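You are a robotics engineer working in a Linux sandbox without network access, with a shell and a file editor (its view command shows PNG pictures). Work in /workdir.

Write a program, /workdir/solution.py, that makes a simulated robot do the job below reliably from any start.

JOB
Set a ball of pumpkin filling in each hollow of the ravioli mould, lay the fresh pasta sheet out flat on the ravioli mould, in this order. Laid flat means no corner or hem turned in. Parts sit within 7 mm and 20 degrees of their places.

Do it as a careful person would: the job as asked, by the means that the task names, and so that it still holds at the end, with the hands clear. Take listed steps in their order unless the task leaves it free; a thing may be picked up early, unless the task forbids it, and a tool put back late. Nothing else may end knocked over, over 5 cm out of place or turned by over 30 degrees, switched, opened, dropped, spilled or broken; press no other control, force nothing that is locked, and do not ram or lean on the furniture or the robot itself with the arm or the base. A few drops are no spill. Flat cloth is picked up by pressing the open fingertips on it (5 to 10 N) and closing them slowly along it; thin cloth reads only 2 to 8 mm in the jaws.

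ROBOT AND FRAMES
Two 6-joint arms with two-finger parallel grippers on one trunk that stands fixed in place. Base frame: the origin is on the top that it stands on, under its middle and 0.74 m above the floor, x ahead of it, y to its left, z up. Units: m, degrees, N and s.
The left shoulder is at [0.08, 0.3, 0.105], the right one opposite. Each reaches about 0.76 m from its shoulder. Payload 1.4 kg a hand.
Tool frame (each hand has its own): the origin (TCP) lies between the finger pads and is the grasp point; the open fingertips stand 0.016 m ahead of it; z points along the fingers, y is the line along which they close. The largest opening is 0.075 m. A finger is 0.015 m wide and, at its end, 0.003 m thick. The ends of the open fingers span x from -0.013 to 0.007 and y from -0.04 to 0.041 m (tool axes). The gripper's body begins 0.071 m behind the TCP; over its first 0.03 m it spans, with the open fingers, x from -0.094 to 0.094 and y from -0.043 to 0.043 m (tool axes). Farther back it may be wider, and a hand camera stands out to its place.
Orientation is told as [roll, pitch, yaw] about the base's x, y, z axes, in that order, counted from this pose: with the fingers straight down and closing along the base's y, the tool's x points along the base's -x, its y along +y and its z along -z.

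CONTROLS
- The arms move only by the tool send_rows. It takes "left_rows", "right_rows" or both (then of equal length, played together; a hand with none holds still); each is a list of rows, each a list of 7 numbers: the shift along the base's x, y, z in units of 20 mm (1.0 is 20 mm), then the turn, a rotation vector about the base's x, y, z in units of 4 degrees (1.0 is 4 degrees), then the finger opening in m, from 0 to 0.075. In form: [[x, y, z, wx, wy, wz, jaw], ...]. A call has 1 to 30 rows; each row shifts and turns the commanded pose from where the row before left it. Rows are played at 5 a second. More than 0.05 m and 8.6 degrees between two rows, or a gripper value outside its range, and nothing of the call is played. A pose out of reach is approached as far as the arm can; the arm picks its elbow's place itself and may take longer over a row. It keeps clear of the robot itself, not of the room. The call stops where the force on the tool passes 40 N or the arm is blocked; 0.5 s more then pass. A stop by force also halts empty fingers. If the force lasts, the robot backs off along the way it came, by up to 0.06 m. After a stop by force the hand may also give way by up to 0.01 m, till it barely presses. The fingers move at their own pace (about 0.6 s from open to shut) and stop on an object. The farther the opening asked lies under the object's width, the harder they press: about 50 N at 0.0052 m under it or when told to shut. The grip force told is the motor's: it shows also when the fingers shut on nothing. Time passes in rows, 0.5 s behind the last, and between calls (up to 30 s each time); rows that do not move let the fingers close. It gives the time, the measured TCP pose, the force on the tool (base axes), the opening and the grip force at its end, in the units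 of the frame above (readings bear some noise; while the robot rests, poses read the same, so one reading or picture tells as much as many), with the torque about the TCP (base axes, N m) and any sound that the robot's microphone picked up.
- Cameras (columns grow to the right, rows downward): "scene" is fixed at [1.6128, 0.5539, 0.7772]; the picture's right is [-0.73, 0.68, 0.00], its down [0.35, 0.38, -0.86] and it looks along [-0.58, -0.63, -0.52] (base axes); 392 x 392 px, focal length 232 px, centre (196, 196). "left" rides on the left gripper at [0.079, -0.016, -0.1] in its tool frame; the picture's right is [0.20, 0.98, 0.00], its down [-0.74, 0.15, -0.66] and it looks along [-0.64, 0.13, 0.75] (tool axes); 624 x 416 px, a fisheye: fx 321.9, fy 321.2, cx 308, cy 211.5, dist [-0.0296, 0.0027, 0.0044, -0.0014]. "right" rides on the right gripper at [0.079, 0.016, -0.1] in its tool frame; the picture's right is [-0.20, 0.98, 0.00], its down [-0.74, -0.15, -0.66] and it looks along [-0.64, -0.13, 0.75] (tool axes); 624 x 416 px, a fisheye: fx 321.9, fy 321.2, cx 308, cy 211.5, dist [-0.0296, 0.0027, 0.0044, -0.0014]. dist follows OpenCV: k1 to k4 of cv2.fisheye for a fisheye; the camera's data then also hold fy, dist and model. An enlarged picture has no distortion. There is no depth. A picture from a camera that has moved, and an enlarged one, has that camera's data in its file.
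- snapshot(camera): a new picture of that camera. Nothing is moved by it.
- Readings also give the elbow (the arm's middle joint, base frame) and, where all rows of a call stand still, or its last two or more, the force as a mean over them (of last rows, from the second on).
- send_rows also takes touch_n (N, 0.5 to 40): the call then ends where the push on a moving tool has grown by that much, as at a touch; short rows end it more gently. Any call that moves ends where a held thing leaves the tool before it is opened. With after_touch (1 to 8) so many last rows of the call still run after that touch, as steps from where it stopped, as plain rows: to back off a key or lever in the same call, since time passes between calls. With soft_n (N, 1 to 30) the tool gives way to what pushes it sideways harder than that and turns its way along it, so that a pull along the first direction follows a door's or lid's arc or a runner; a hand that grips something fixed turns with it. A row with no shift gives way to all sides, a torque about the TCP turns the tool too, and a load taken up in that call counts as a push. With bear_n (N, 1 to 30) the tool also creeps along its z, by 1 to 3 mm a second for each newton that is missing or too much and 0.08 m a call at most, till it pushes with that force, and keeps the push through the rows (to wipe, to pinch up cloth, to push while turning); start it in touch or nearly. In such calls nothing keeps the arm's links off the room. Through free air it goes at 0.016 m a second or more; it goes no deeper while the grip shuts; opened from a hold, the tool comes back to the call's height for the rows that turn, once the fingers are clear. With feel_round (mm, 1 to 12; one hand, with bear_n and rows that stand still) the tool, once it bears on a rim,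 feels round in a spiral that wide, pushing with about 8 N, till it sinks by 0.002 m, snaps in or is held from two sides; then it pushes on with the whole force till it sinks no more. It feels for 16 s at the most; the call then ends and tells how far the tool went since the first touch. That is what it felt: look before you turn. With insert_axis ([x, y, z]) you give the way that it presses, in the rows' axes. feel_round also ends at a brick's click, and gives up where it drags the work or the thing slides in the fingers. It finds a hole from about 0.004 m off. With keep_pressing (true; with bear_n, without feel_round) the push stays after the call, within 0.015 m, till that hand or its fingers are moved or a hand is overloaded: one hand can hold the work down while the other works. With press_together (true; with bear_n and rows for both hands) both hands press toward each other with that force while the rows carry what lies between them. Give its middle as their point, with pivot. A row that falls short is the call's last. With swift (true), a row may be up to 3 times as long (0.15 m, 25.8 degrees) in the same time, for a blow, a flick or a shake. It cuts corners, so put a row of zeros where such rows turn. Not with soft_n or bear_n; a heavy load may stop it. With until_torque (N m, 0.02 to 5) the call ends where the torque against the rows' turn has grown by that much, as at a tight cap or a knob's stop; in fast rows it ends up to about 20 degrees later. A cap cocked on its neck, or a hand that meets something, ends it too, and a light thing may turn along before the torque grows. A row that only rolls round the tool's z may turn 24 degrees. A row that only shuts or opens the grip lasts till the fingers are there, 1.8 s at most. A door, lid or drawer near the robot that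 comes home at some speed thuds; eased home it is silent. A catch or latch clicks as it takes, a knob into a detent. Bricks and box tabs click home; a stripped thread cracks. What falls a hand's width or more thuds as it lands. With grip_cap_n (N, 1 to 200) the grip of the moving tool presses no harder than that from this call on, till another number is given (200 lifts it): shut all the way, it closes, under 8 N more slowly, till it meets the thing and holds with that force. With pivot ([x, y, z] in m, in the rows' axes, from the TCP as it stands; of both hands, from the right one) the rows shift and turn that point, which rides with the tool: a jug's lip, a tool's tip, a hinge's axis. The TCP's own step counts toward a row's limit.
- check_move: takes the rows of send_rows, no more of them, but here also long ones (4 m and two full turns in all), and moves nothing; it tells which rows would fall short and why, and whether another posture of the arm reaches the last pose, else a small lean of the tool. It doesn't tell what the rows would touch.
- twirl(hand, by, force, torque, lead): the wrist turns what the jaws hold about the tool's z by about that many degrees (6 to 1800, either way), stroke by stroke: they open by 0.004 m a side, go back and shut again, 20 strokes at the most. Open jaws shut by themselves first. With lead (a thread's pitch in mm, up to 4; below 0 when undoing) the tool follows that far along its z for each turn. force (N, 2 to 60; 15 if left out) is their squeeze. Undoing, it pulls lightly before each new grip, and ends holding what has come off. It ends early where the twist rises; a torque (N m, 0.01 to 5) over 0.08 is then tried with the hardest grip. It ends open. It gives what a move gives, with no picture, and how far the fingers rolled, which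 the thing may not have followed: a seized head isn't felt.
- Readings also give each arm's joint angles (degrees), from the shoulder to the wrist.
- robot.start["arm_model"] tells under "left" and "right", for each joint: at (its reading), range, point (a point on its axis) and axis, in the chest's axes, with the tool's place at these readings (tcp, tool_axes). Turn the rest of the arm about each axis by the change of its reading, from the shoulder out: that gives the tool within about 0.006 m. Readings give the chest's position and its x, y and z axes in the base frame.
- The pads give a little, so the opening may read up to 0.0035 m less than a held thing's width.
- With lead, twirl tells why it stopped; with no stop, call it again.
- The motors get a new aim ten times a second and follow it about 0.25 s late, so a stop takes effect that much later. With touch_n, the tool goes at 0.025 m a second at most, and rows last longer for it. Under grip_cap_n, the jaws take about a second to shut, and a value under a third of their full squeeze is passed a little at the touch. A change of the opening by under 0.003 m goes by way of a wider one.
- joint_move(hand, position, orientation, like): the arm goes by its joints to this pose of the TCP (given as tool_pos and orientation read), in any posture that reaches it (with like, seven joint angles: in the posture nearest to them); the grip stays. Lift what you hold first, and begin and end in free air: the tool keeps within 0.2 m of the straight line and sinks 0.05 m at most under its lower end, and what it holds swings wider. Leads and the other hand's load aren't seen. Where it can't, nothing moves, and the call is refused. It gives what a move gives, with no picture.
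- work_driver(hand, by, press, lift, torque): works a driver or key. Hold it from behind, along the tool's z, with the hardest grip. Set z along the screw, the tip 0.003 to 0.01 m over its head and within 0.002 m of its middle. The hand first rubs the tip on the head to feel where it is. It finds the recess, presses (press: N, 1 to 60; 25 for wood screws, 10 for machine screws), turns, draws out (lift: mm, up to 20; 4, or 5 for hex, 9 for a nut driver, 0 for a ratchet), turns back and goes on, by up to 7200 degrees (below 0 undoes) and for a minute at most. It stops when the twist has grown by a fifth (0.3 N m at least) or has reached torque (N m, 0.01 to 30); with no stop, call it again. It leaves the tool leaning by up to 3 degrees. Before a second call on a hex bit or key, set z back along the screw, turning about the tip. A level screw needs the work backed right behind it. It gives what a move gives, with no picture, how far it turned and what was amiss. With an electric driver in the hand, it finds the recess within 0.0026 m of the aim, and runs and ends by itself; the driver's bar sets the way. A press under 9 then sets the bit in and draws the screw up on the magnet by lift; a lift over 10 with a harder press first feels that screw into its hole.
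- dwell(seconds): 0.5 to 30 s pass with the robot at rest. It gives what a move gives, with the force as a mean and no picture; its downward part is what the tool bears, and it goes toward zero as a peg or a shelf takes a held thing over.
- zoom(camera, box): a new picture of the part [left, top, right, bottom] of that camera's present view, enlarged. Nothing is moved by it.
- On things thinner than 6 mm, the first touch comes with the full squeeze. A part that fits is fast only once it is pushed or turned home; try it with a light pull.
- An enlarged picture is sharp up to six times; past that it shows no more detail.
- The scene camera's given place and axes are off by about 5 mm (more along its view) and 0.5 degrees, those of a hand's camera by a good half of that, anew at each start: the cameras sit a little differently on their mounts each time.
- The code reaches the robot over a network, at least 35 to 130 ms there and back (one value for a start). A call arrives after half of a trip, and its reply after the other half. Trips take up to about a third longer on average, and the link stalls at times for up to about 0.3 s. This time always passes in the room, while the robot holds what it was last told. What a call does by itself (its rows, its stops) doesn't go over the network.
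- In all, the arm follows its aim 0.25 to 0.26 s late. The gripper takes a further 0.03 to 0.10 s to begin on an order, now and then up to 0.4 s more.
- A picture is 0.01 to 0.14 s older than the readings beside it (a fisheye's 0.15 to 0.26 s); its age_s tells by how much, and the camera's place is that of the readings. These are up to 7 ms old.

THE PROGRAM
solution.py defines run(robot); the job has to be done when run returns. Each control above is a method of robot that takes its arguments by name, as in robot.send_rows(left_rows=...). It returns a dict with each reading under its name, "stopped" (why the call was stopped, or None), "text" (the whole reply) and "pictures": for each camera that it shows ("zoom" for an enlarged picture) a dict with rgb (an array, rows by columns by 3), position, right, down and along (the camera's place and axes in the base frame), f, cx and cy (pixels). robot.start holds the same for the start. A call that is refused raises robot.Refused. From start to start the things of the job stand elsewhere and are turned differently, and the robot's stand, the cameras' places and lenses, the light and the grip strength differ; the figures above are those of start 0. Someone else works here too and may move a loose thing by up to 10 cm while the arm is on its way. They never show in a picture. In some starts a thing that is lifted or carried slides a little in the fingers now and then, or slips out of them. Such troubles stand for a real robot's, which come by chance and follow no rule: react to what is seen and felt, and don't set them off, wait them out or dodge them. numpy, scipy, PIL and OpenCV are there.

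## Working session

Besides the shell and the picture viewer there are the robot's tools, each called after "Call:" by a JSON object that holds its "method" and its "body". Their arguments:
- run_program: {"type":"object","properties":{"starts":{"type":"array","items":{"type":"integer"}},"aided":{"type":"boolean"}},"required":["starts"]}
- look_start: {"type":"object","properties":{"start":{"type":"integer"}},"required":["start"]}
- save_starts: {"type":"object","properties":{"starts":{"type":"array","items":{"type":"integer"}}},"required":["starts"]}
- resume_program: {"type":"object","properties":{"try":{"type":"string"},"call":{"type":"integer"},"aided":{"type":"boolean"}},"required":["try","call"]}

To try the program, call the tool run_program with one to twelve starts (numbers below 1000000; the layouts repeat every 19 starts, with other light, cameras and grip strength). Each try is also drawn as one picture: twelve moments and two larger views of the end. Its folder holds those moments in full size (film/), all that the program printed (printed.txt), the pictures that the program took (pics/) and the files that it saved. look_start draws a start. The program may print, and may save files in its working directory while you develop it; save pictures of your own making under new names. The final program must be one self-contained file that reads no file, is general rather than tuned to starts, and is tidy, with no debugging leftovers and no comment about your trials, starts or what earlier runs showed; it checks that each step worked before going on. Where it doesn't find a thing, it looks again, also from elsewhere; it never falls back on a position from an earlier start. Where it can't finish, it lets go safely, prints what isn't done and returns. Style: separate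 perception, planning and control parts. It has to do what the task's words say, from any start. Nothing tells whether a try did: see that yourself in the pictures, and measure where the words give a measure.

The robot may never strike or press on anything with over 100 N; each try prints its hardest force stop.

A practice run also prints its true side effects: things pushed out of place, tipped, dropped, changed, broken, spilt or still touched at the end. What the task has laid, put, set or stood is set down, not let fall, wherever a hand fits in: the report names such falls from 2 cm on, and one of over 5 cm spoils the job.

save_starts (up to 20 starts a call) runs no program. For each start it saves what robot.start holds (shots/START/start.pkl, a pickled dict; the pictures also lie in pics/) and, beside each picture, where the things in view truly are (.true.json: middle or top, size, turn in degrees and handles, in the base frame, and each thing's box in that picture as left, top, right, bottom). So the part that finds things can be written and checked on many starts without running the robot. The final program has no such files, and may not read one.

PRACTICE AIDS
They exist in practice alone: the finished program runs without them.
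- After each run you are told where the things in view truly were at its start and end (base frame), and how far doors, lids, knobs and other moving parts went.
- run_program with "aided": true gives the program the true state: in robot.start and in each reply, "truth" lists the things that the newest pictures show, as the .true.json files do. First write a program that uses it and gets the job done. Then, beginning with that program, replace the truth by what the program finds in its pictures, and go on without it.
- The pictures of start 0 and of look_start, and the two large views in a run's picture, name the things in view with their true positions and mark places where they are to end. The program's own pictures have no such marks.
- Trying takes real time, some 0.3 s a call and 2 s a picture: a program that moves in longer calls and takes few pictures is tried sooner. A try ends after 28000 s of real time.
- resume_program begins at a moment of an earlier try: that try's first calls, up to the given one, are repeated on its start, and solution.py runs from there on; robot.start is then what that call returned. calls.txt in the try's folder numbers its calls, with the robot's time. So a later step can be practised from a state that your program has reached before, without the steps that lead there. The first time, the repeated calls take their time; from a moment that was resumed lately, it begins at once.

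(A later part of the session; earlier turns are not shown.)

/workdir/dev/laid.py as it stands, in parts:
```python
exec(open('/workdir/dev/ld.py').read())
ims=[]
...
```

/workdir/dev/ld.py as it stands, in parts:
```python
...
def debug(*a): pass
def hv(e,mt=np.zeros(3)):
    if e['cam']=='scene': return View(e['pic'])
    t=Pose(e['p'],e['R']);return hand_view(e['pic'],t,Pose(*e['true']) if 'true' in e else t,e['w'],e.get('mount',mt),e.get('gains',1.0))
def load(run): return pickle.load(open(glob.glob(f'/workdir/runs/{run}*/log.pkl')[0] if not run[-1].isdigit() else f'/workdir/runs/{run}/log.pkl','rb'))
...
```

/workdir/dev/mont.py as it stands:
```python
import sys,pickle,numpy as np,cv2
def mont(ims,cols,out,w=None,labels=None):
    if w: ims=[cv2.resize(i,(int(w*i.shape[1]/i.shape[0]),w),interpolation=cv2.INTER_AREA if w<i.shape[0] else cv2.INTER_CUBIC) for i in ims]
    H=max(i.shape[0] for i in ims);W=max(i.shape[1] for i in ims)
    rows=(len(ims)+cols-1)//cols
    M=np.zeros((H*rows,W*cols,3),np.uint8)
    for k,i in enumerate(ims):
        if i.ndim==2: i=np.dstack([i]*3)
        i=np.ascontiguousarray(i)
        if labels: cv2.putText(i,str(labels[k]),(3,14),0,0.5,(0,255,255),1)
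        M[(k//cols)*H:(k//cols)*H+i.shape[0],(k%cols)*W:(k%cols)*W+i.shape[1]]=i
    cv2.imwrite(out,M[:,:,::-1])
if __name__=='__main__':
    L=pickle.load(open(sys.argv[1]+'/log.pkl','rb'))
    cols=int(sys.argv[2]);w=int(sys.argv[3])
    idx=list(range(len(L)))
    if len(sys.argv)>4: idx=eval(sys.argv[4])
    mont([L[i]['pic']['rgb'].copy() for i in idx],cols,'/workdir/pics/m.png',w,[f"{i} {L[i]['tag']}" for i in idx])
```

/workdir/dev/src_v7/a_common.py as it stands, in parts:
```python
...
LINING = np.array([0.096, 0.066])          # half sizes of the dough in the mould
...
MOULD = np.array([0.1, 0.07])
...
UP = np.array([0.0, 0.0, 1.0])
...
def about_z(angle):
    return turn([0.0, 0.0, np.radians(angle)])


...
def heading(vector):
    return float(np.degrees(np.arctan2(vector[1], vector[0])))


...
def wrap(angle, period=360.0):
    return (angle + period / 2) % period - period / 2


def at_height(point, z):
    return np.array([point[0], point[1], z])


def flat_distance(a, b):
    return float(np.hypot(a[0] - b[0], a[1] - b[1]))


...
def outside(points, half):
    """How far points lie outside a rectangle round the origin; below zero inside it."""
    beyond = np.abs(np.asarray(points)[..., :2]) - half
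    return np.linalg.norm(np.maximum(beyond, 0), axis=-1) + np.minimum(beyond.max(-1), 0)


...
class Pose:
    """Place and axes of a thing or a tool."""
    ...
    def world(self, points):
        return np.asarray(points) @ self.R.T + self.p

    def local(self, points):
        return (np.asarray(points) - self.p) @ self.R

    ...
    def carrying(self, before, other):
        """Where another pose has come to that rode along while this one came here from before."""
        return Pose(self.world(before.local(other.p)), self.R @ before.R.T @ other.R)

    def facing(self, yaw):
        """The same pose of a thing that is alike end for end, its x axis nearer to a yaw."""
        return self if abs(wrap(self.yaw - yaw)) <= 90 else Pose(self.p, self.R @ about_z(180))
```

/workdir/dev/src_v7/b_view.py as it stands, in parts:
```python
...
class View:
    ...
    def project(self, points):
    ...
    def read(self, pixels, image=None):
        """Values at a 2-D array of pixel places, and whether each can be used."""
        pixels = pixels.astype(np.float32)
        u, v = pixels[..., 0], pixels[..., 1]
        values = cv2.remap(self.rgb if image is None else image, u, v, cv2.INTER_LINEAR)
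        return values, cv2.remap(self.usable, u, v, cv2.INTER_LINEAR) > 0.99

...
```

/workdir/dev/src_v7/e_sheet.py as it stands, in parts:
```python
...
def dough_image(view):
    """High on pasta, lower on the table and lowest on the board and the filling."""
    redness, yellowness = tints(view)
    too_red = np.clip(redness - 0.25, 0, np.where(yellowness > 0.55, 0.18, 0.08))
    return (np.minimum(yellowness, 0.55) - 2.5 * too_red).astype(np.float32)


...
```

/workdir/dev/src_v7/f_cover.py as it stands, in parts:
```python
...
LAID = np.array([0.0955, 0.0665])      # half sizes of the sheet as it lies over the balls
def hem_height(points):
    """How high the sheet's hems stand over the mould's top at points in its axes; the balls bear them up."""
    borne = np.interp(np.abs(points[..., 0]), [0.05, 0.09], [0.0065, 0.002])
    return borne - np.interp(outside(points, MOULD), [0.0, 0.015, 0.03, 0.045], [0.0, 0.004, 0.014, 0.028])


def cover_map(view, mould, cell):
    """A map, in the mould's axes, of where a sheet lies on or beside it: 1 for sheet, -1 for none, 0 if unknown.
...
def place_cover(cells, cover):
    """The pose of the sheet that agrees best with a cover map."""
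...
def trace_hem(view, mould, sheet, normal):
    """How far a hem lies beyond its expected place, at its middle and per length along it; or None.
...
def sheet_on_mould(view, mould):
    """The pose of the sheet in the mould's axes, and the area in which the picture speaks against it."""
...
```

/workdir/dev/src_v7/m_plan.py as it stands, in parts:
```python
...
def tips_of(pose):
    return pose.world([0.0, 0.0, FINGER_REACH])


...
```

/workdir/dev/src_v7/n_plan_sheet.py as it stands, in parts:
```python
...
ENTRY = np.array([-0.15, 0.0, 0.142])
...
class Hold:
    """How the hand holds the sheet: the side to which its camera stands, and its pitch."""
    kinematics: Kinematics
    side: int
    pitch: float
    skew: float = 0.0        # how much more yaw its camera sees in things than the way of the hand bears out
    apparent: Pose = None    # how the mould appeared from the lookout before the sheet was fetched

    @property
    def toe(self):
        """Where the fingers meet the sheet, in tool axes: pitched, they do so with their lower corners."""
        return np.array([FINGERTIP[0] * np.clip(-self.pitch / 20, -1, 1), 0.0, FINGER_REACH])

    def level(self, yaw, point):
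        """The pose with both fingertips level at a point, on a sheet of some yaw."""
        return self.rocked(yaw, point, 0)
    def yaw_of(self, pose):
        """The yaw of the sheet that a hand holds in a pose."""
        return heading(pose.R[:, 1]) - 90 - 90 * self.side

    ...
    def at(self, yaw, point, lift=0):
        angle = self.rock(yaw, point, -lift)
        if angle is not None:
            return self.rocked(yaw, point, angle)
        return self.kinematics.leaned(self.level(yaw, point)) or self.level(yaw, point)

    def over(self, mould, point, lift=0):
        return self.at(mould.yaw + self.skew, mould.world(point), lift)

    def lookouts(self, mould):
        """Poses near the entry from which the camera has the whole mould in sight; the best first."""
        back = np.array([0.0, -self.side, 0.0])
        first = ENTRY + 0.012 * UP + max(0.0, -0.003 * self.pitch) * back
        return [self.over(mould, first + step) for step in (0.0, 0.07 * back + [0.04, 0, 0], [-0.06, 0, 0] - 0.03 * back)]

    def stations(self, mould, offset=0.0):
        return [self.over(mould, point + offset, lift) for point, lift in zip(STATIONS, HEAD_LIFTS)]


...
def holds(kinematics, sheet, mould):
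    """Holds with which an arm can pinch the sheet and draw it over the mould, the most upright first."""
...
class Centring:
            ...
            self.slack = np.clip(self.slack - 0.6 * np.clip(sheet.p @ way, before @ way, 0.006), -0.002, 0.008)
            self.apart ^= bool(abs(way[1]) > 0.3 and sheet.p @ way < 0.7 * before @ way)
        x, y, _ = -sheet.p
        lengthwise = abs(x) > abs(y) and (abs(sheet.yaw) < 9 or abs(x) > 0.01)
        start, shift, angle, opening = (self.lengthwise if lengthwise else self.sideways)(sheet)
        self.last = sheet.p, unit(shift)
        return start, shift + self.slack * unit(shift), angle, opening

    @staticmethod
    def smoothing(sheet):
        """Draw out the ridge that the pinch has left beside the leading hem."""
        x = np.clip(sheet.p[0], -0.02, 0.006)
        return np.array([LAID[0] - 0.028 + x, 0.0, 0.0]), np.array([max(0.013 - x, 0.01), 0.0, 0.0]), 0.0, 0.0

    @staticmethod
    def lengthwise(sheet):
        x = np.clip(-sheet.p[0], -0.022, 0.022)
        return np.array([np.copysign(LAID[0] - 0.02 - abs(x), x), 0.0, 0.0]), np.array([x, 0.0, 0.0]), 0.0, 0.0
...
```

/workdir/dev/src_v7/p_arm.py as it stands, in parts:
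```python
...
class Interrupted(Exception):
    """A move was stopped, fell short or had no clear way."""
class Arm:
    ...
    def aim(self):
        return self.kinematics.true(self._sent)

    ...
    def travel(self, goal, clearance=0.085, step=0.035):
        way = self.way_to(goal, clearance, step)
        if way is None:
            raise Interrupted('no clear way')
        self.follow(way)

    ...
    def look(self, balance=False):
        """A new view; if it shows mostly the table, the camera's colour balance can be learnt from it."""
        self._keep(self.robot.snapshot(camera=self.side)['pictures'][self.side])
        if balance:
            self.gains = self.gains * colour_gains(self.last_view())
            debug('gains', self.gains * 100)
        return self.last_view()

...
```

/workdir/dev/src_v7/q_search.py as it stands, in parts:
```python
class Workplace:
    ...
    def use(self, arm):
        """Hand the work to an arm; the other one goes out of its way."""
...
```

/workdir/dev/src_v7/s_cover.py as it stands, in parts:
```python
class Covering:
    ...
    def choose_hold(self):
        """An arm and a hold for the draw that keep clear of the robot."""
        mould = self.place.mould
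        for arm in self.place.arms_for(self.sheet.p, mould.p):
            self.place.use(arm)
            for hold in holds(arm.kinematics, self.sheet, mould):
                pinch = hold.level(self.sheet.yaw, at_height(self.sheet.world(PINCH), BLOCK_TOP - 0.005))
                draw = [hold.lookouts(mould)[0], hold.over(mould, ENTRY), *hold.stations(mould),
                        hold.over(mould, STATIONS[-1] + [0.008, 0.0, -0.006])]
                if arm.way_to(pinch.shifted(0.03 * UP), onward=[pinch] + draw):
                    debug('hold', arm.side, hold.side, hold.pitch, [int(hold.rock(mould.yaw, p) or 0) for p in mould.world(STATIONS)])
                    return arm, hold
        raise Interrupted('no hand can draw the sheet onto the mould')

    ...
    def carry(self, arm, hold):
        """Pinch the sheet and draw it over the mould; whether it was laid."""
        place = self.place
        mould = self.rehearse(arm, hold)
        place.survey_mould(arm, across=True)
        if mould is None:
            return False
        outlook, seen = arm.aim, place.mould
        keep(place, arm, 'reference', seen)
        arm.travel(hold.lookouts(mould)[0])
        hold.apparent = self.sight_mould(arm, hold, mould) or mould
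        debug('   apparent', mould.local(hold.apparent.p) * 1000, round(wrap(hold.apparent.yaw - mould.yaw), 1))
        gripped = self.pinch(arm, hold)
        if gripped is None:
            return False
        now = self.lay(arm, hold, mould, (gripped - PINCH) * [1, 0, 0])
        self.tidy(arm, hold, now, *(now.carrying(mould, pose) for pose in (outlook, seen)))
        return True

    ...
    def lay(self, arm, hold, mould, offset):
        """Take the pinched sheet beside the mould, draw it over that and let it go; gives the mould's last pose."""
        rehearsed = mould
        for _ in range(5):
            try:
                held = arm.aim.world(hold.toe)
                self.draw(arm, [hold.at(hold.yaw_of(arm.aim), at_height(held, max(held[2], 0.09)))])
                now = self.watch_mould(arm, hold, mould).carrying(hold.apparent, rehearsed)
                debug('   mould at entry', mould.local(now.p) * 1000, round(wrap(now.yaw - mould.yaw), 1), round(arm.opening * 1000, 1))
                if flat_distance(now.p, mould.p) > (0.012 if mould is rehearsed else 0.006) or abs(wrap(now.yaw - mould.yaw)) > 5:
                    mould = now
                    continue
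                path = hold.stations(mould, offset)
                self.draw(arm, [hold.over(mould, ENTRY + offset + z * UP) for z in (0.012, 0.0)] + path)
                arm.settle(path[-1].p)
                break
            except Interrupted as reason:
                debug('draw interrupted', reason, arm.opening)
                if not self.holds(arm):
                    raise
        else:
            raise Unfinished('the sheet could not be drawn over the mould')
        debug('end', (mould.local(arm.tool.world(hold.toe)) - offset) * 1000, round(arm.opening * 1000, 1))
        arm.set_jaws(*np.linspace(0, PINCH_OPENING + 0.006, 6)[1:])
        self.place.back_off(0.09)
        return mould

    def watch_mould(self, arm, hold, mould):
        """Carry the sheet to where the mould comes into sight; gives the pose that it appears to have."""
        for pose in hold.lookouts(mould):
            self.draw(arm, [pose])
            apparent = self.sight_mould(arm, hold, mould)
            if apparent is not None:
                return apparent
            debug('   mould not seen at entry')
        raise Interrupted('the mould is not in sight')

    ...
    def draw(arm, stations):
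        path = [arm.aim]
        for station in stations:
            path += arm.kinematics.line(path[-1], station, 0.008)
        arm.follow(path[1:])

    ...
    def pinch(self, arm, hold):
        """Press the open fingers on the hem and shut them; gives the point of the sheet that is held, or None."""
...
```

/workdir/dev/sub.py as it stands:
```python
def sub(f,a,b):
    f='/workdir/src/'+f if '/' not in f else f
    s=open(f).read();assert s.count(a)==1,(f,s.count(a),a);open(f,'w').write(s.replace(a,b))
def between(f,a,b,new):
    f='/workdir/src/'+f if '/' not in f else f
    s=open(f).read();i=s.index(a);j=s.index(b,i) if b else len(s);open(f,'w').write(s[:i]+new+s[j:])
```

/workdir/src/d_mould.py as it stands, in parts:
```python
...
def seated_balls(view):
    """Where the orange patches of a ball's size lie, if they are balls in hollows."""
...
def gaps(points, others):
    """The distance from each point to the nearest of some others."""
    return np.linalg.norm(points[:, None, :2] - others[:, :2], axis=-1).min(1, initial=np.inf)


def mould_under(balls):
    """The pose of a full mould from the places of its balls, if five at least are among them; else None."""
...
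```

```bash
cd /workdir && python3 - <<'EOF'
exec(open('dev/sub.py').read())
f='src/n_plan_sheet.py'
sub(f,"""    apparent: Pose = None    # how the mould appeared from the lookout before the sheet was fetched
""","""    apparent: Pose = None    # how the mould appeared from the first lookout before the sheet was fetched
    balls: np.ndarray = None # and where its balls did from the entry
""")
between(f,"    def lookouts(self, mould):","    def stations(",'''    def entry(self, mould):
        return self.over(mould, ENTRY + 0.012 * UP)

    def lookouts(self, mould):
        """Poses near the entry from which the camera has the whole mould in sight; the best first."""
        back = np.array([0.0, -self.side, 0.0])
        first = ENTRY + 0.012 * UP + max(0.0, -0.003 * self.pitch) * back
        steps = 0.0, 0.07 * back + [0.04, 0, 0], [-0.06, 0, 0] - 0.03 * back, [0.09, 0, 0.02]
        return [self.over(mould, first + step) for step in steps]

''')
f='src/s_cover.py'
between(f,"        arm.travel(hold.lookouts(mould)[0])","        gripped = self.pinch(arm, hold)","""        self.note_sights(arm, hold, mould)
""")
between(f,"        rehearsed = mould\n","                path = hold.stations(mould, offset)","""        rehearsed = mould
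        for _ in range(5):
            try:
                held = arm.aim.world(hold.toe)
                self.draw(arm, [hold.at(hold.yaw_of(arm.aim), at_height(held, max(held[2], 0.09))), hold.entry(mould)])
                if not self.unmoved(arm, hold):
                    mould = self.follow_mould(arm, hold, mould, rehearsed)
""")
between(f,"    def watch_mould(self, arm, hold, mould):","    @staticmethod\n    def holds(arm):",'''    def note_sights(self, arm, hold, mould):
        """Note how the mould appears on the sheet's way, so as to tell later whether it has been moved."""
        arm.travel(hold.lookouts(mould)[0])
        hold.apparent = self.sight_mould(arm, hold, mould) or mould
        arm.travel(hold.entry(mould))
        balls = seated_balls(arm.look())
        hold.balls = balls[outside(mould.local(balls), MOULD) < 0.01]
        debug('   apparent', mould.local(hold.apparent.p) * 1000, round(wrap(hold.apparent.yaw - mould.yaw), 1), len(hold.balls))

    @staticmethod
    def unmoved(arm, hold):
        """Whether the balls are seen from the entry where they were."""
        shifts = gaps(hold.balls, seated_balls(arm.look()))
        debug('   balls at entry', shifts * 1000, round(arm.opening * 1000, 1))
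        return np.sum(shifts < 0.007) > 0.7 * len(shifts)

    def follow_mould(self, arm, hold, mould, rehearsed):
        """Carry the sheet to where the whole mould comes into sight; gives the mould's pose."""
        for _ in range(4):
            for pose in hold.lookouts(mould):
                self.draw(arm, [pose])
                apparent = self.sight_mould(arm, hold, mould)
                if apparent is not None:
                    break
            else:
                raise Interrupted('the mould is not in sight')
            before, mould = mould, apparent.carrying(hold.apparent, rehearsed)
            debug('   mould followed', before.local(mould.p) * 1000, round(wrap(mould.yaw - before.yaw), 1))
            if flat_distance(before.p, mould.p) < 0.006 and abs(wrap(mould.yaw - before.yaw)) < 4:
                break
        return mould

    @staticmethod
    def sight_mould(arm, hold, mould):
        """The pose in which the full mould appears from a lookout, or None."""
        seen = mould_under(seated_balls(arm.look()))
        if seen is None:
            return None
        tips = tips_of(arm.tool)
        place = at_height(tips + about_z(-hold.skew) @ (seen.p - tips), mould.p[2])
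        return Pose(place, about_z(seen.yaw - hold.skew)).facing(mould.yaw)

''')
sub(f,"draw = [hold.lookouts(mould)[0], hold.over(mould, ENTRY), *hold.stations(mould),","draw = [hold.lookouts(mould)[0], hold.entry(mould), *hold.stations(mould),")
f='src/d_mould.py'
EOF
grep -n "find_mould(" src/*.py; sed -n '/def lay(/,/return mould/p' src/s_cover.py; dev/build.sh; python3 dev/laid.py 055_start105 055_start102
```

```text
src/d_mould.py:72:def find_mould(view, centre, half, yaw=0.0, turned=90, tilt_spread=3.0, least=0.55):
src/q_search.py:83:            return find_mould(view, np.array([0.35, 0.0, 0.0]), 0.6, tilt_spread=3.0 if view.fisheye else 0.7)
src/q_search.py:94:            found = None if view is None else find_mould(view, self.mould.p, 0.15)
src/q_search.py:110:        mould = find_mould(view, self.mould.p, 0.028, self.mould.yaw, 9, least=self.demand)
    def lay(self, arm, hold, mould, offset):
        """Take the pinched sheet beside the mould, draw it over that and let it go; gives the mould's last pose."""
        rehearsed = mould
        for _ in range(5):
            try:
                held = arm.aim.world(hold.toe)
                self.draw(arm, [hold.at(hold.yaw_of(arm.aim), at_height(held, max(held[2], 0.09))), hold.entry(mould)])
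                if not self.unmoved(arm, hold):
                    mould = self.follow_mould(arm, hold, mould, rehearsed)
                path = hold.stations(mould, offset)
                self.draw(arm, [hold.over(mould, ENTRY + offset + z * UP) for z in (0.012, 0.0)] + path)
                arm.settle(path[-1].p)
                break
            except Interrupted as reason:
                debug('draw interrupted', reason, arm.opening)
                if not self.holds(arm):
                    raise
        else:
            raise Unfinished('the sheet could not be drawn over the mould')
        debug('end', (mould.local(arm.tool.world(hold.toe)) - offset) * 1000, round(arm.opening * 1000, 1))
        arm.set_jaws(*np.linspace(0, PINCH_OPENING + 0.006, 6)[1:])
        self.place.back_off(0.09)
        return mould
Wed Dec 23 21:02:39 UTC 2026
```

View /workdir/pics/m.png

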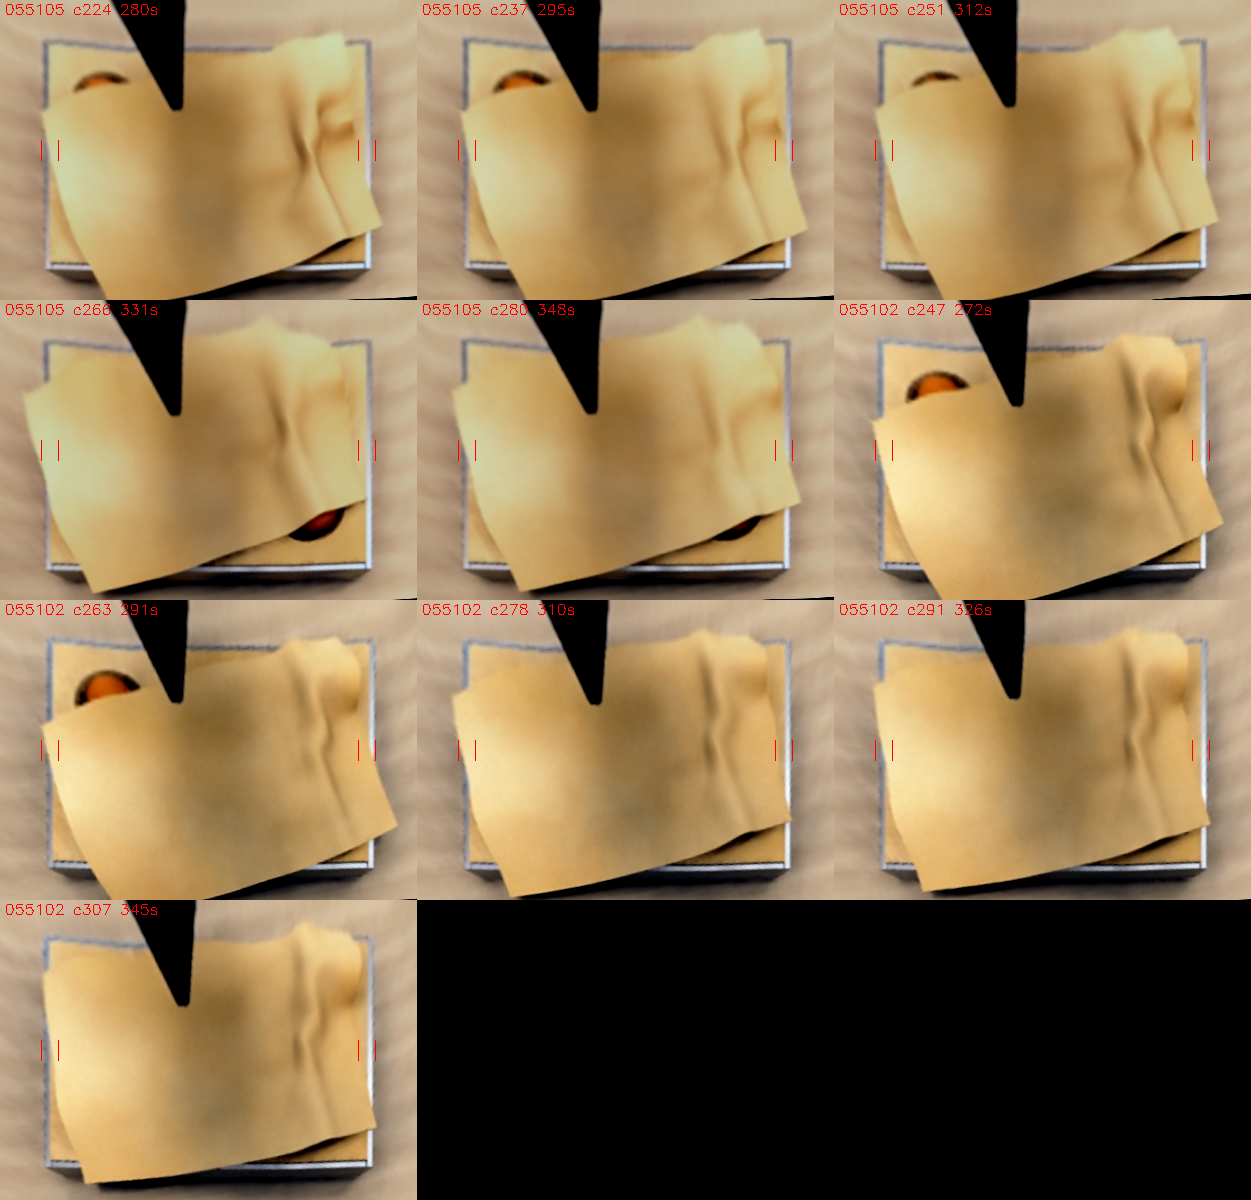

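```bash
cd /workdir && cat > /tmp/t12.py <<'EOF'
import glob,re
rows=[]
for d in sorted(glob.glob('runs/0[45]*')):
    if int(d[5:8])<46: continue
    try: T=open(d+'/dbg.txt').read().split('\n')
    except: continue
    li=[i for i,l in enumerate(T) if '] laid ' in l]
    if not li: continue
    B=T[:li[0]]
    g=lambda k:[l for l in B if k in l]
    if not g('] hold') or not g('pinched'): continue
    h=g('] hold')[-1].split('hold')[1].split();p=g('pinched')[-1].split()[-1]
    t=re.findall(r'-?\d+\.?\d*',g('] touch')[-1].split('touch')[1]);l=re.findall(r'-?\d+\.?\d*',T[li[0]].split('laid')[1])
    rows.append((int(h[1]),int(h[2]),d[5:8],d[14:],float(p),float(t[1]),float(t[2]),float(t[4]),float(l[0]),float(l[1]),float(l[2]),float(l[3]),h[3]))
for r in sorted(rows): print(' '.join(f'{x:>6}' for x in r))
EOF
echo "side pitch run start grip gx gy gyaw  x y yaw amiss"; python3 /tmp/t12.py
```

```text
side pitch run start grip gx gy gyaw  x y yaw amiss
    -1      0    047     39    3.3   67.3    1.7    0.9    2.0   -6.2    3.0    1.0    [0,
    -1      0    047     47    3.2   66.1   -0.2    0.7   -1.9   -1.0    0.0    0.0    [4,
    -1      0    047     52    3.1   67.7   -3.8   -0.2    0.0   -1.3    2.0    0.0    [0,
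    -1      0    053     58    3.1   64.4    0.7    0.6    0.9   -8.2    4.0    8.0    [0,
    -1      0    054     77    3.1   67.0   -1.8    0.4    5.7   -2.3    2.0   40.0    [0,
    -1      0    054     85    3.1   66.9   -2.5    0.7   -0.5    1.1    0.0   22.0    [4,
    -1      0    054     90    3.2   66.0    0.8    1.0   -0.4   -6.3    1.0    0.0    [0,
    -1      0    055    109    3.1   68.6    1.5    1.0    4.2   -7.1    2.0    0.0    [4,
    -1      0    055     96    3.4   66.1    2.5    1.3    4.8   -8.6    3.0    9.0    [0,
     1    -36    047     44    2.7   65.9   -1.4   -0.8    2.7   -5.4   17.0  455.0    [0,
     1    -36    048     44    2.9   65.3   15.4    0.8    5.5    0.2    6.0   77.0    [0,
     1    -36    049     44    2.7   65.9    5.1    1.3    5.2   -9.6    5.0  151.0    [0,
     1    -33    051     44    2.7   65.4   -1.4    0.0    3.1    3.6    2.0  126.0    [0,
     1    -33    052     44    2.0   66.3   -1.0    0.5   -2.9    2.2    4.0    3.0    [0,
     1    -33    053     63    1.5   66.6   -0.5   -0.3    6.4   -6.1   12.0  246.0    [0,
     1    -33    054     82    2.2   65.9   -2.8   -0.4    1.8    2.4    6.0   99.0    [0,
     1    -33    055    101    1.9   65.2   -0.6    0.1    1.1    1.3    6.0    0.0    [0,
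     1    -30    053     68    1.5   66.9    0.3   -1.1   -2.6  -12.6   14.0  121.0    [0,
     1    -30    054     87    2.0   68.1   -1.7   -2.8    1.3    0.9    5.0   10.0    [0,
     1    -28    047     48    3.0   63.1   -0.7    0.3    6.5   -1.9    9.0  110.0    [0,
     1    -27    055    106    2.7   66.7   -0.7   -1.8    0.2   -3.0    7.0   48.0    [0,
     1    -24    047     41    2.4   70.6    2.5   -0.0    2.4   -2.8    4.0   41.0    [0,
     1    -24    047     42    2.5   67.3   -1.9   -0.3    4.5   -3.7   10.0  166.0    [0,
     1    -24    047     43    2.6   65.0    0.6    1.1    1.7   -1.9   11.0  111.0    [0,
     1    -24    053     62    2.2   68.1   -3.3   -0.7   -1.5    0.6    6.0  154.0    [0,
     1    -24    054     91    3.1   63.6   -1.3    0.2    0.1    1.2    1.0 1188.0    [0,
     1    -24    054     94    2.2   65.3   -3.5   -0.4   13.4    3.6    7.0  359.0    [8,
     1    -24    055    100    2.5   67.4   -3.9   -0.5   -3.4    5.5    3.0   21.0    [0,
     1    -24    055    110    2.4   67.0   -2.7   -0.8    9.4   -8.4   15.0  608.0    [0,
     1    -21    053     72    2.5   67.8   -1.4   -0.2   -0.9    1.7    2.0   31.0    [0,
     1    -21    053     73    2.9   67.4   -1.1   -0.5    0.7   -0.5    5.0   69.0   [12,
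     1    -21    053     75    2.9   64.6   -3.1   -0.4   11.3   10.4   -3.0  493.0    [8,
     1    -21    054     79    2.2   70.3   -2.9   -1.9   10.1   -5.2   10.0  315.0    [0,
     1    -21    055    105    2.2   67.4   -2.6   -1.0    7.7  -11.4   16.0  587.0    [4,
     1    -21    055    111    2.8   67.2    0.6   -0.2    1.8    0.6    2.0   59.0   [16,
     1    -20    047     38    2.9   68.9   -1.2    0.3   -0.0    0.4    6.0    2.0    [0,
     1    -20    047     40    1.9   65.9    2.2    0.2    6.0   -5.5    9.0  207.0    [0,
     1    -20    047     45    2.9   66.0   -1.8   -0.1    1.8    6.6   -1.0    0.0   [28,
     1    -20    047     46    2.2   69.4    2.0   -1.0    0.1   -2.4    5.0   32.0    [0,
     1    -18    053     67    2.1   67.1   -3.3   -0.8   -3.0    1.4    3.0   12.0    [8,
     1    -18    053     70    2.1   65.5   -0.7   -0.2   -4.4    1.9    0.0   53.0    [8,
     1    -18    054     89    3.0   64.3   -2.2   -0.9    1.4    1.1    1.0   64.0    [8,
     1    -18    055    102    2.1   67.3   -0.6   -1.2    6.9  -14.0   18.0  429.0   [12,
     1    -15    054     76    3.4   64.8   -1.4    0.1    4.1    2.8    2.0  613.0   [12,
     1    -15    054     78    3.0   66.8   -0.9   -0.1    8.4   -1.6    7.0  145.0    [0,
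     1    -15    055     99    2.2   65.0   -1.1   -2.0   -4.0    2.6    1.0    2.0    [0,
     1    -12    055    103    3.1   67.7   -1.4   -0.9    1.4   -0.3    5.0   12.0   [12,
     1     -9    053     69    3.1   67.4   -2.9   -2.7   -3.3    5.5    1.0   41.0   [12,
     1     -9    055    112    2.8   67.8   -2.6   -3.1    0.0    5.9    0.0    0.0   [16,
     1     -6    054     88    3.0   68.8    1.5   -1.1    0.9   -2.7    4.0   31.0   [16,
     1     -3    053     74    3.4   68.1   -0.9   -2.7   -1.5   -1.5    5.0    0.0   [24,
```

```bash
cd /workdir && cat > /tmp/t13.py <<'EOF'
exec(open('/workdir/dev/ld.py').read())
ims=[]
for spec in sys.argv[1:]:
    r,*ks=spec.split(':');L=[e for e in load(r) if e.get('extra') and e['extra'][0]=='laid']
    for k in ks:
        e=L[int(k)];v=hv(e);m=Pose(*e['extra'][1]);x,y=np.meshgrid(np.arange(-0.125,0.125,0.0006),np.arange(0.1,-0.1,-0.0006))
        P=np.dstack([x,y,0*x]);P[...,2]=hem_height(P)
        im=v.read(v.project(m.world(P)))[0];im=np.clip((im-0.45*np.median(im,(0,1)))*190/np.median(im[...,0])/0.55,0,255).astype(np.uint8).copy()
        cells,cover=cover_map(v,m,0.001);s0=place_cover(cells,cover);s1,a=sheet_on_mould(v,m)
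        c=cv2.remap(cover,((x+0.2)/0.001).astype(np.float32),((y+0.2)/0.001).astype(np.float32),1);c=np.dstack([(c*100+128).astype(np.uint8)]*3).copy()
        for s,col in ((s0,(255,0,0)),(s1,(0,0,255))):
            Q=s.world([[a*LAID[0],b*LAID[1],0] for a,b in((1,1),(1,-1),(-1,-1),(-1,1))]);q=np.c_[(Q[:,0]+0.125)/0.0006,(0.1-Q[:,1])/0.0006].astype(np.int32)
            for i in (im,c): cv2.polylines(i,[q],True,col,1)
        cv2.putText(im,r[:3]+r[9:]+f' {k} {s1.p[:2]*1e3} {s1.yaw:.0f} {a*1e6:.0f}',(4,14),0,0.5,(255,0,0),1);ims.append(np.vstack([im,c]))
while len(ims)%3: ims.append(ims[0]*0)
cv2.imwrite('/workdir/pics/m.png',np.vstack([np.hstack(ims[i:i+3]) for i in range(0,len(ims),3)])[...,::-1])
EOF
python3 /tmp/t13.py 055_start105:3:4 055_start103:1
```

```text
(no output)
```

View /workdir/pics/m.png

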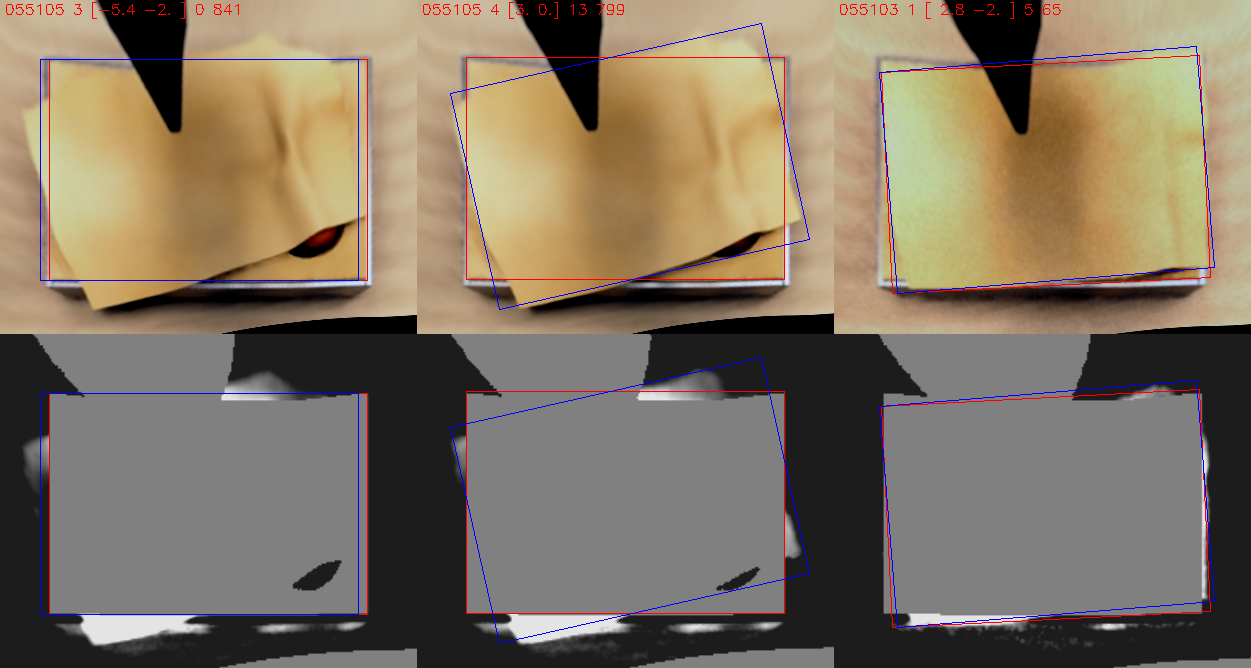

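```bash
cd /workdir && ls runs/055_start105 runs/055_start105/film | head -40; sed -n '1,40p' src/e_sheet.py; grep -l "TRUE" runs/04[6-9]*/dbg.txt runs/05*/dbg.txt | wc -l
```

```text
runs/055_start105:
calls.txt
dbg.txt
film
film.png
log.pkl
pics
printed.txt
solution.py

runs/055_start105/film:
00_0s.png
01_20s.png
02_46s.png
03_63s.png
04_90s.png
05_109s.png
06_140s.png
07_171s.png
08_212s.png
09_256s.png
10_318s.png
11_355s.png

# -------------------------------------------------------- sheet and board

@dataclass
class Support:
    """A raised level top that the sheet can lie on."""
    pose: Pose
    half: np.ndarray

    def overhang(self, points):
        return outside(self.pose.local(points), self.half)

    def outward(self, points):
        local = self.pose.local(points)
        beyond = np.sign(local) * np.maximum(np.abs(local) - np.r_[self.half, np.inf], 0)
        return unit(beyond + [1e-9, 0, 0]) @ self.pose.R.T


def drape(points, supports):
    """Where points of a flat sheet come to lie when it hangs from its supports down to the table."""
    overhangs = [0.0, 0.015, 0.025, 0.032, 0.043, 0.06]
    sag = [0.0, 0.02, 0.18, 0.43, 0.93, 1.0]
    pull = [0.0, 0.0, 0.0005, 0.002, 0.006, 0.007]
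    result = points * [1, 1, 0]
    for support in supports:
        overhang = support.overhang(points)
        hung = points - support.outward(points) * np.interp(overhang, overhangs, pull)[:, None]
        hung[:, 2] = SHEET_THICKNESS + support.pose.p[2] * (1 - np.interp(overhang, overhangs, sag))
        result = np.where(hung[:, 2:] > result[:, 2:], hung, result)
    return result


def tints(view):
    """How red and how yellow each pixel is, whatever its brightness."""
    red, green, blue = np.moveaxis(np.log(cv2.GaussianBlur(view.rgb, (0, 0), 0.9) + 4), -1, 0)
    return red - green, green - blue


def dough_image(view):
    """High on pasta, lower on the table and lowest on the board and the filling."""
18
```

```bash
cd /workdir && sed -n '40,46p' src/e_sheet.py; cat > /tmp/t14.py <<'EOF'
exec(open('/workdir/dev/ld.py').read())
import matplotlib;matplotlib.use('Agg');import matplotlib.pyplot as plt
fig,ax=plt.subplots(3,4,figsize=(16,10))
for a,spec in zip(ax.T,sys.argv[1:]):
    r,k=spec.split(':');e=[e for e in load(r) if e.get('extra') and e['extra'][0]=='laid'][int(k)];v=hv(e);m=Pose(*e['extra'][1])
    x,y=np.meshgrid(np.arange(-0.14,0.14,0.001),np.arange(0.11,-0.11,-0.001));P=np.dstack([x,y,0*x]);P[...,2]=hem_height(P);px=v.project(m.world(P))
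    d,seen=v.read(px,dough_image(v));c=v.read(px)[0];o=outside(P,LINING)
    a[0].imshow(d,vmin=np.percentile(d,10),vmax=np.percentile(d,99));a[0].set_title(spec)
    for sel,col in((seen&(o<-0.003),'orange'),(seen&(o>0.025),'b')):
        a[1].plot(c[sel][::7,2],d[sel][::7],'.',ms=2,color=col);a[2].plot(c[sel][::7,1],c[sel][::7,0],'.',ms=2,color=col)
plt.tight_layout();plt.savefig('pics/m.png',dpi=75)
EOF
python3 /tmp/t14.py 055_start105:3 055_start103:1 055_start102:0 054_start76:0 2>&1 | tail -3
```

```text
    """High on pasta, lower on the table and lowest on the board and the filling."""
    redness, yellowness = tints(view)
    too_red = np.clip(redness - 0.25, 0, np.where(yellowness > 0.55, 0.18, 0.08))
    return (np.minimum(yellowness, 0.55) - 2.5 * too_red).astype(np.float32)


def board_mask(view):
    import matplotlib;matplotlib.use('Agg');import matplotlib.pyplot as plt
    ^^^^^^^^^^^^^^^^^
ModuleNotFoundError: No module named 'matplotlib'
```

View /workdir/pics/m.png

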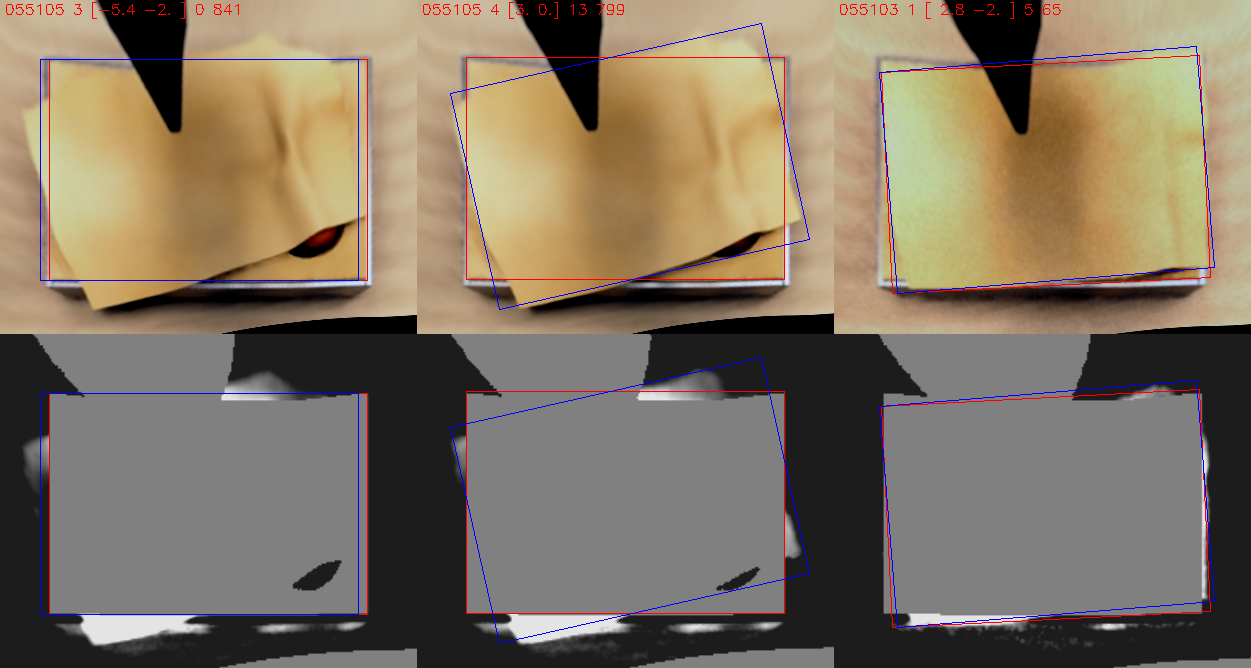

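```bash
cd /workdir && cat > /tmp/t14.py <<'EOF'
exec(open('/workdir/dev/ld.py').read())
cols=[]
for spec in sys.argv[1:]:
    r,k=spec.split(':');e=[e for e in load(r) if e.get('extra') and e['extra'][0]=='laid'][int(k)];v=hv(e);m=Pose(*e['extra'][1])
    x,y=np.meshgrid(np.arange(-0.14,0.14,0.001),np.arange(0.11,-0.11,-0.001));P=np.dstack([x,y,0*x]);P[...,2]=hem_height(P);px=v.project(m.world(P))
    d,seen=v.read(px,dough_image(v));c=v.read(px)[0];o=outside(P,LINING)
    top=cv2.applyColorMap(np.clip((d-0.1)/0.45*255,0,255).astype(np.uint8),cv2.COLORMAP_JET)
    pl=np.full((280,top.shape[1],3),255,np.uint8)
    for sel,col in((seen&(o<-0.003),(0,140,255)),(seen&(o>0.025),(255,0,0))):
        u=np.clip(c[sel][:,1],0,279).astype(int);w=np.clip(279-d[sel]*500,0,279).astype(int);pl[w,u]=col
    for t in (0.2,0.3,0.4,0.5): pl[int(279-t*500),::4]=0
    cv2.putText(pl,spec,(2,272),0,0.5,(0,0,0),1)
    cols.append(np.vstack([np.clip(c[...,::-1],0,255).astype(np.uint8),top,pl]))
cv2.imwrite('pics/m.png',np.hstack(cols))
EOF
python3 /tmp/t14.py 055_start105:3 055_start103:1 055_start102:0 054_start76:0 054_start88:0 2>&1 | tail -3
```

```text
(no output)
```

View /workdir/pics/m.png

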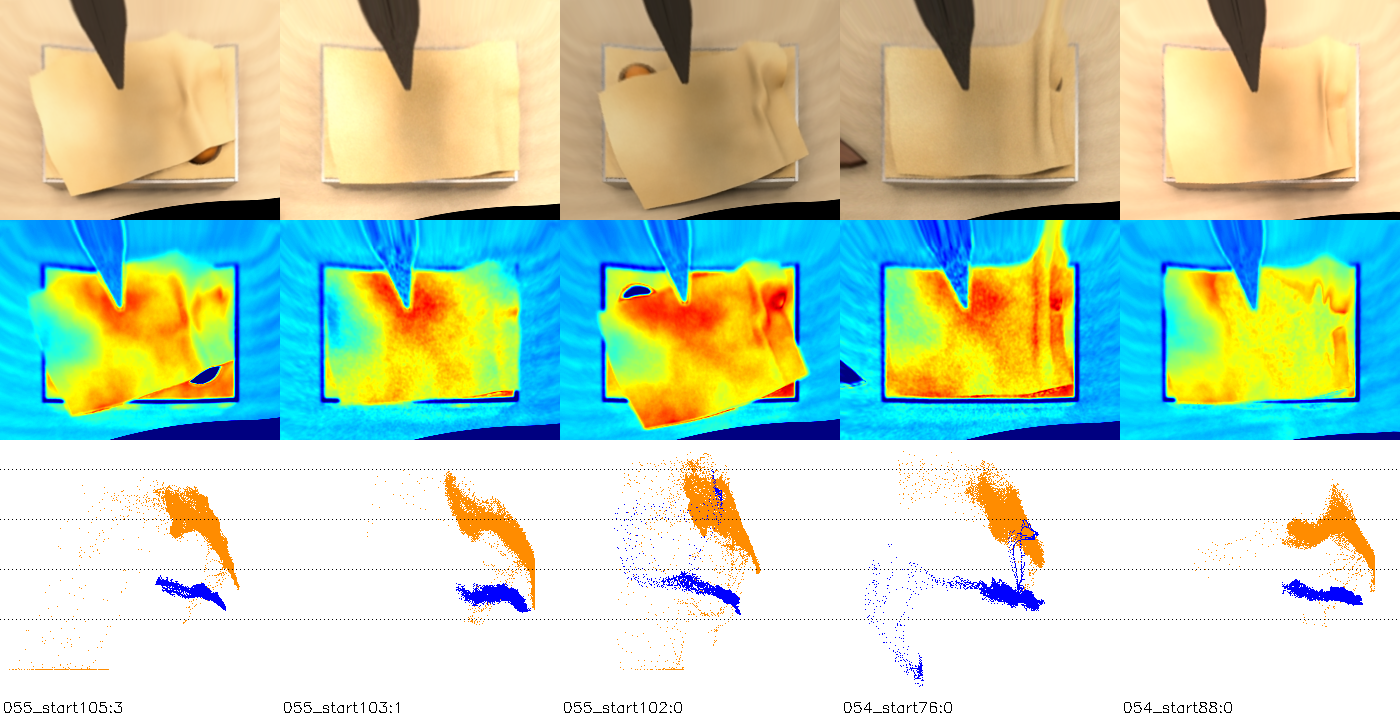

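```bash
cd /workdir && cp -r src dev/src_v8 && cat > /tmp/t15.py <<'EOF'
exec(open('/workdir/dev/ld.py').read())
import re
rows=[]
for d in sorted(glob.glob('runs/04[6-9]*')+glob.glob('runs/05*')+glob.glob('runs/06*')):
    try: txt=[l for l in open(d+'/dbg.txt') if '] laid ' in l]
    except: continue
    if not txt or 'TRUE' not in txt[0]: continue
    L=[e for e in load(d[5:]) if e.get('extra') and e['extra'][0]=='laid']
    for k,(l,e) in enumerate(zip(txt,L)):
        if 'TRUE' not in l: continue
        t=l.split('TRUE')[1].split();c=np.array(json.loads(t[0]),float);C=np.array(json.loads(t[1]),float)
        yaw=wrap(heading(C[0]+C[3]-C[1]-C[2]),180)
        v=hv(e);m=Pose(*e['extra'][1]);s,a=sheet_on_mould(v,m)
        h=trace_hem(v,m,s,np.array([1.,0,0]))
        rows.append([*(s.p[:2]*1e3-c[:2]),s.yaw-yaw,k,np.nan if h is None else h[0]*1e3])
        if '-v' in sys.argv: print(d[5:8],d[14:],k,c[:2],round(yaw),'err',np.array(rows[-1][:3]),round(a*1e6),t[2],'head',np.round(rows[-1][4],1),'corners',C.mean(0)[:2])
R=np.array(rows)
for name,S in (('first',R[R[:,3]==0]),('later',R[R[:,3]>0])): print(name,len(S),'mean',S[:,:3].mean(0),'sd',S[:,:3].std(0),'max',abs(S[:,:3]).max(0))
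EOF
python3 /tmp/t15.py -v
```

```text
046 25 0 [ 4. -5.] 10 err [2.4 1.  1.9] 291 0.96 head -7.0 corners [ 0.  -5.5]
046 25 1 [ 4. -5.] 10 err [1.2 0.5 2.2] 270 0.97 head -5.2 corners [ 0.  -5.8]
046 25 2 [-1. -1.] 10 err [1.6 0.4 3. ] 222 0.97 head -5.8 corners [-4.2 -1.2]
046 25 3 [-2. -1.] 10 err [1.9 0.6 3.1] 224 0.97 head -7.5 corners [-4.2 -1.2]
046 25 4 [ 4. -1.] 3 err [ 0.9  0.  -2.6] 8 0.97 head -10.3 corners [ 0.8 -1. ]
048 44 0 [6. 2.] 7 err [ 1.3 -1.3 -0.9] 56 0.98 head -6.6 corners [5.5 3.8]
049 44 0 [ 2. -8.] 4 err [ 5.  -0.5 -0.1] 168 0.93 head -5.1 corners [-2.8 -9.5]
051 44 0 [1. 3.] 4 err [ 4.2  0.7 -2. ] 126 0.94 head -3.9 corners [-1.5  4.2]
052 44 0 [-6.  2.] 4 err [5.1 0.4 0.5] 3 0.98 head -9.4 corners [-5.2  2.5]
052 44 1 [-6.  1.] 4 err [4.1 1.  0.5] 0 0.99 head -3.6 corners [-5.5  2. ]
052 44 2 [-5.  0.] 3 err [4.2 0.9 1.3] 0 1.0 head -4.1 corners [-4.8  1.5]
053 58 0 [ 0. -5.] 3 err [ 1.6 -4.2  0.5] 25 0.97 head -2.7 corners [ 0. -5.]
053 58 1 [ 0. -5.] 3 err [ 0.9  2.  -3.2] 24 0.97 head -4.5 corners [ 0. -5.]
053 58 2 [-2.  6.] 2 err [ 3.9 -2.4  0.8] 12 0.97 head -5.0 corners [-1.5  6. ]
053 58 3 [-1.  5.] 2 err [ 0.9 -2.1  0.9] 14 0.98 head -3.4 corners [-2.2  5. ]
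053 62 0 [1. 0.] 6 err [-0.5  0.9  0.6] 159 0.98 head -3.0 corners [1.  2.2]
053 62 1 [11. -1.] 4 err [-1.8  0.4  0.2] 226 1.0 head -1.6 corners [10.5  1.2]
053 62 2 [4. 0.] 5 err [ 0.1 -0.6 -0.8] 197 1.0 head -1.6 corners [4.5 0.8]
053 63 0 [ 5. -6.] 10 err [3.4 0.3 1.6] 389 0.98 head -5.7 corners [ 4.2 -6.2]
053 63 1 [ 6. -7.] 10 err [-0.1 -0.2  1.4] 271 1.0 head -3.6 corners [ 5.2 -6.5]
053 63 2 [ 5. -6.] 9 err [ 0.8 -0.4  1.6] 323 0.99 head -4.7 corners [ 4.5 -5.8]
053 63 3 [-2.  3.] 9 err [1.8 0.5 2.4] 85 0.99 head -7.6 corners [-1.8  2.8]
053 63 4 [0. 0.] 9 err [2.2 2.6 2.1] 73 1.0 head nan corners [-0.8  0.8]
053 67 0 [-1.  1.] 2 err [-0.   0.6  0.7] 12 0.96 head nan corners [-2.   1.5]
053 67 1 [2. 1.] 2 err [-1.3  0.1  0. ] 29 1.0 head -0.3 corners [2.  1.8]
053 68 0 [ -4. -13.] 14 err [3.3 1.  0.2] 242 0.98 head nan corners [ -3.5 -10.5]
053 68 1 [  2. -14.] 12 err [0.3 1.5 0.2] 197 1.0 head -0.7 corners [  0.8 -12.5]
053 68 2 [ 2. -6.] 6 err [ 0.6 -0.2  0.6] 78 1.0 head -1.7 corners [ 1.2 -5. ]
053 68 3 [6. 0.] 4 err [ 0.1 -0.3  0.6] 16 1.0 head -2.3 corners [6.  1.2]
053 68 4 [ 2. -1.] 4 err [-0.4  0.7 -0.5] 17 1.0 head -1.9 corners [1.5 0.8]
053 69 0 [-2.  6.] 0 err [ 0.8 -0.4  0.3] 56 0.97 head -11.0 corners [-2.  7.]
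053 69 1 [0. 6.] -1 err [ 0.7  0.6 -0.2] 2 1.0 head 0.0 corners [-0.2  7. ]
053 69 2 [ 0. -1.] 0 err [1.4 0.1 0.2] 55 1.0 head -0.5 corners [-0.2 -0.2]
053 70 0 [-4.  3.] 0 err [ 1.6 -1.1 -0.1] 53 0.98 head -10.8 corners [-3.2  4.8]
053 70 1 [1. 3.] -2 err [-0.3 -0.5 -0.6] 113 1.0 head 0.0 corners [1.8 4. ]
053 72 0 [3. 2.] 1 err [-2.  -0.   0.4] 31 0.98 head -4.1 corners [3.  2.8]
053 72 1 [11. -2.] 1 err [-1.7  0.  -1.4] 122 1.0 head 0.0 corners [11.5 -0.2]
053 72 2 [ 5. -1.] 2 err [-3.3 -1.  -2.2] 8 1.0 head -0.6 corners [ 5.5 -1. ]
053 73 0 [2. 0.] 5 err [ 0.7 -0.4 -0. ] 85 0.98 head nan corners [2.8 1.2]
053 73 1 [ 3. -1.] 5 err [-2.1 -0.8  0.2] 44 1.0 head -1.3 corners [2.8 0.2]
053 74 0 [1. 0.] 4 err [-0.6 -1.   1. ] 0 0.98 head -4.9 corners [1.2 1.2]
053 74 1 [13.  0.] 2 err [-1.4 -0.9 -0.1] 162 1.0 head -0.6 corners [12.5  0.5]
053 74 2 [ 3. -2.] 3 err [-0.8  0.4  0.1] 22 1.0 head -1.4 corners [3.2 0. ]
053 75 0 [ 9. 10.] -2 err [ 4.2  0.5 -1.8] 644 0.93 head -12.0 corners [ 8.8 11.8]
053 75 1 [11. 10.] -4 err [1.3 0.6 0.3] 168 0.97 head -9.5 corners [10.8 10. ]
053 75 2 [4. 0.] -4 err [ 1.5  1.1 -0.3] 19 0.99 head -7.8 corners [4.  0.8]
053 75 3 [-1.  0.] -3 err [ 1.4 -1.1  0.1] 0 1.0 head -5.5 corners [-1.2  1. ]
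first 16 mean [ 1.9 -0.2  0.2] sd [2.1 1.2 1. ] max [5.1 4.2 2. ]
later 31 mean [0.6 0.1 0.3] sd [1.7 1.  1.4] max [4.2 2.6 3.2]
```

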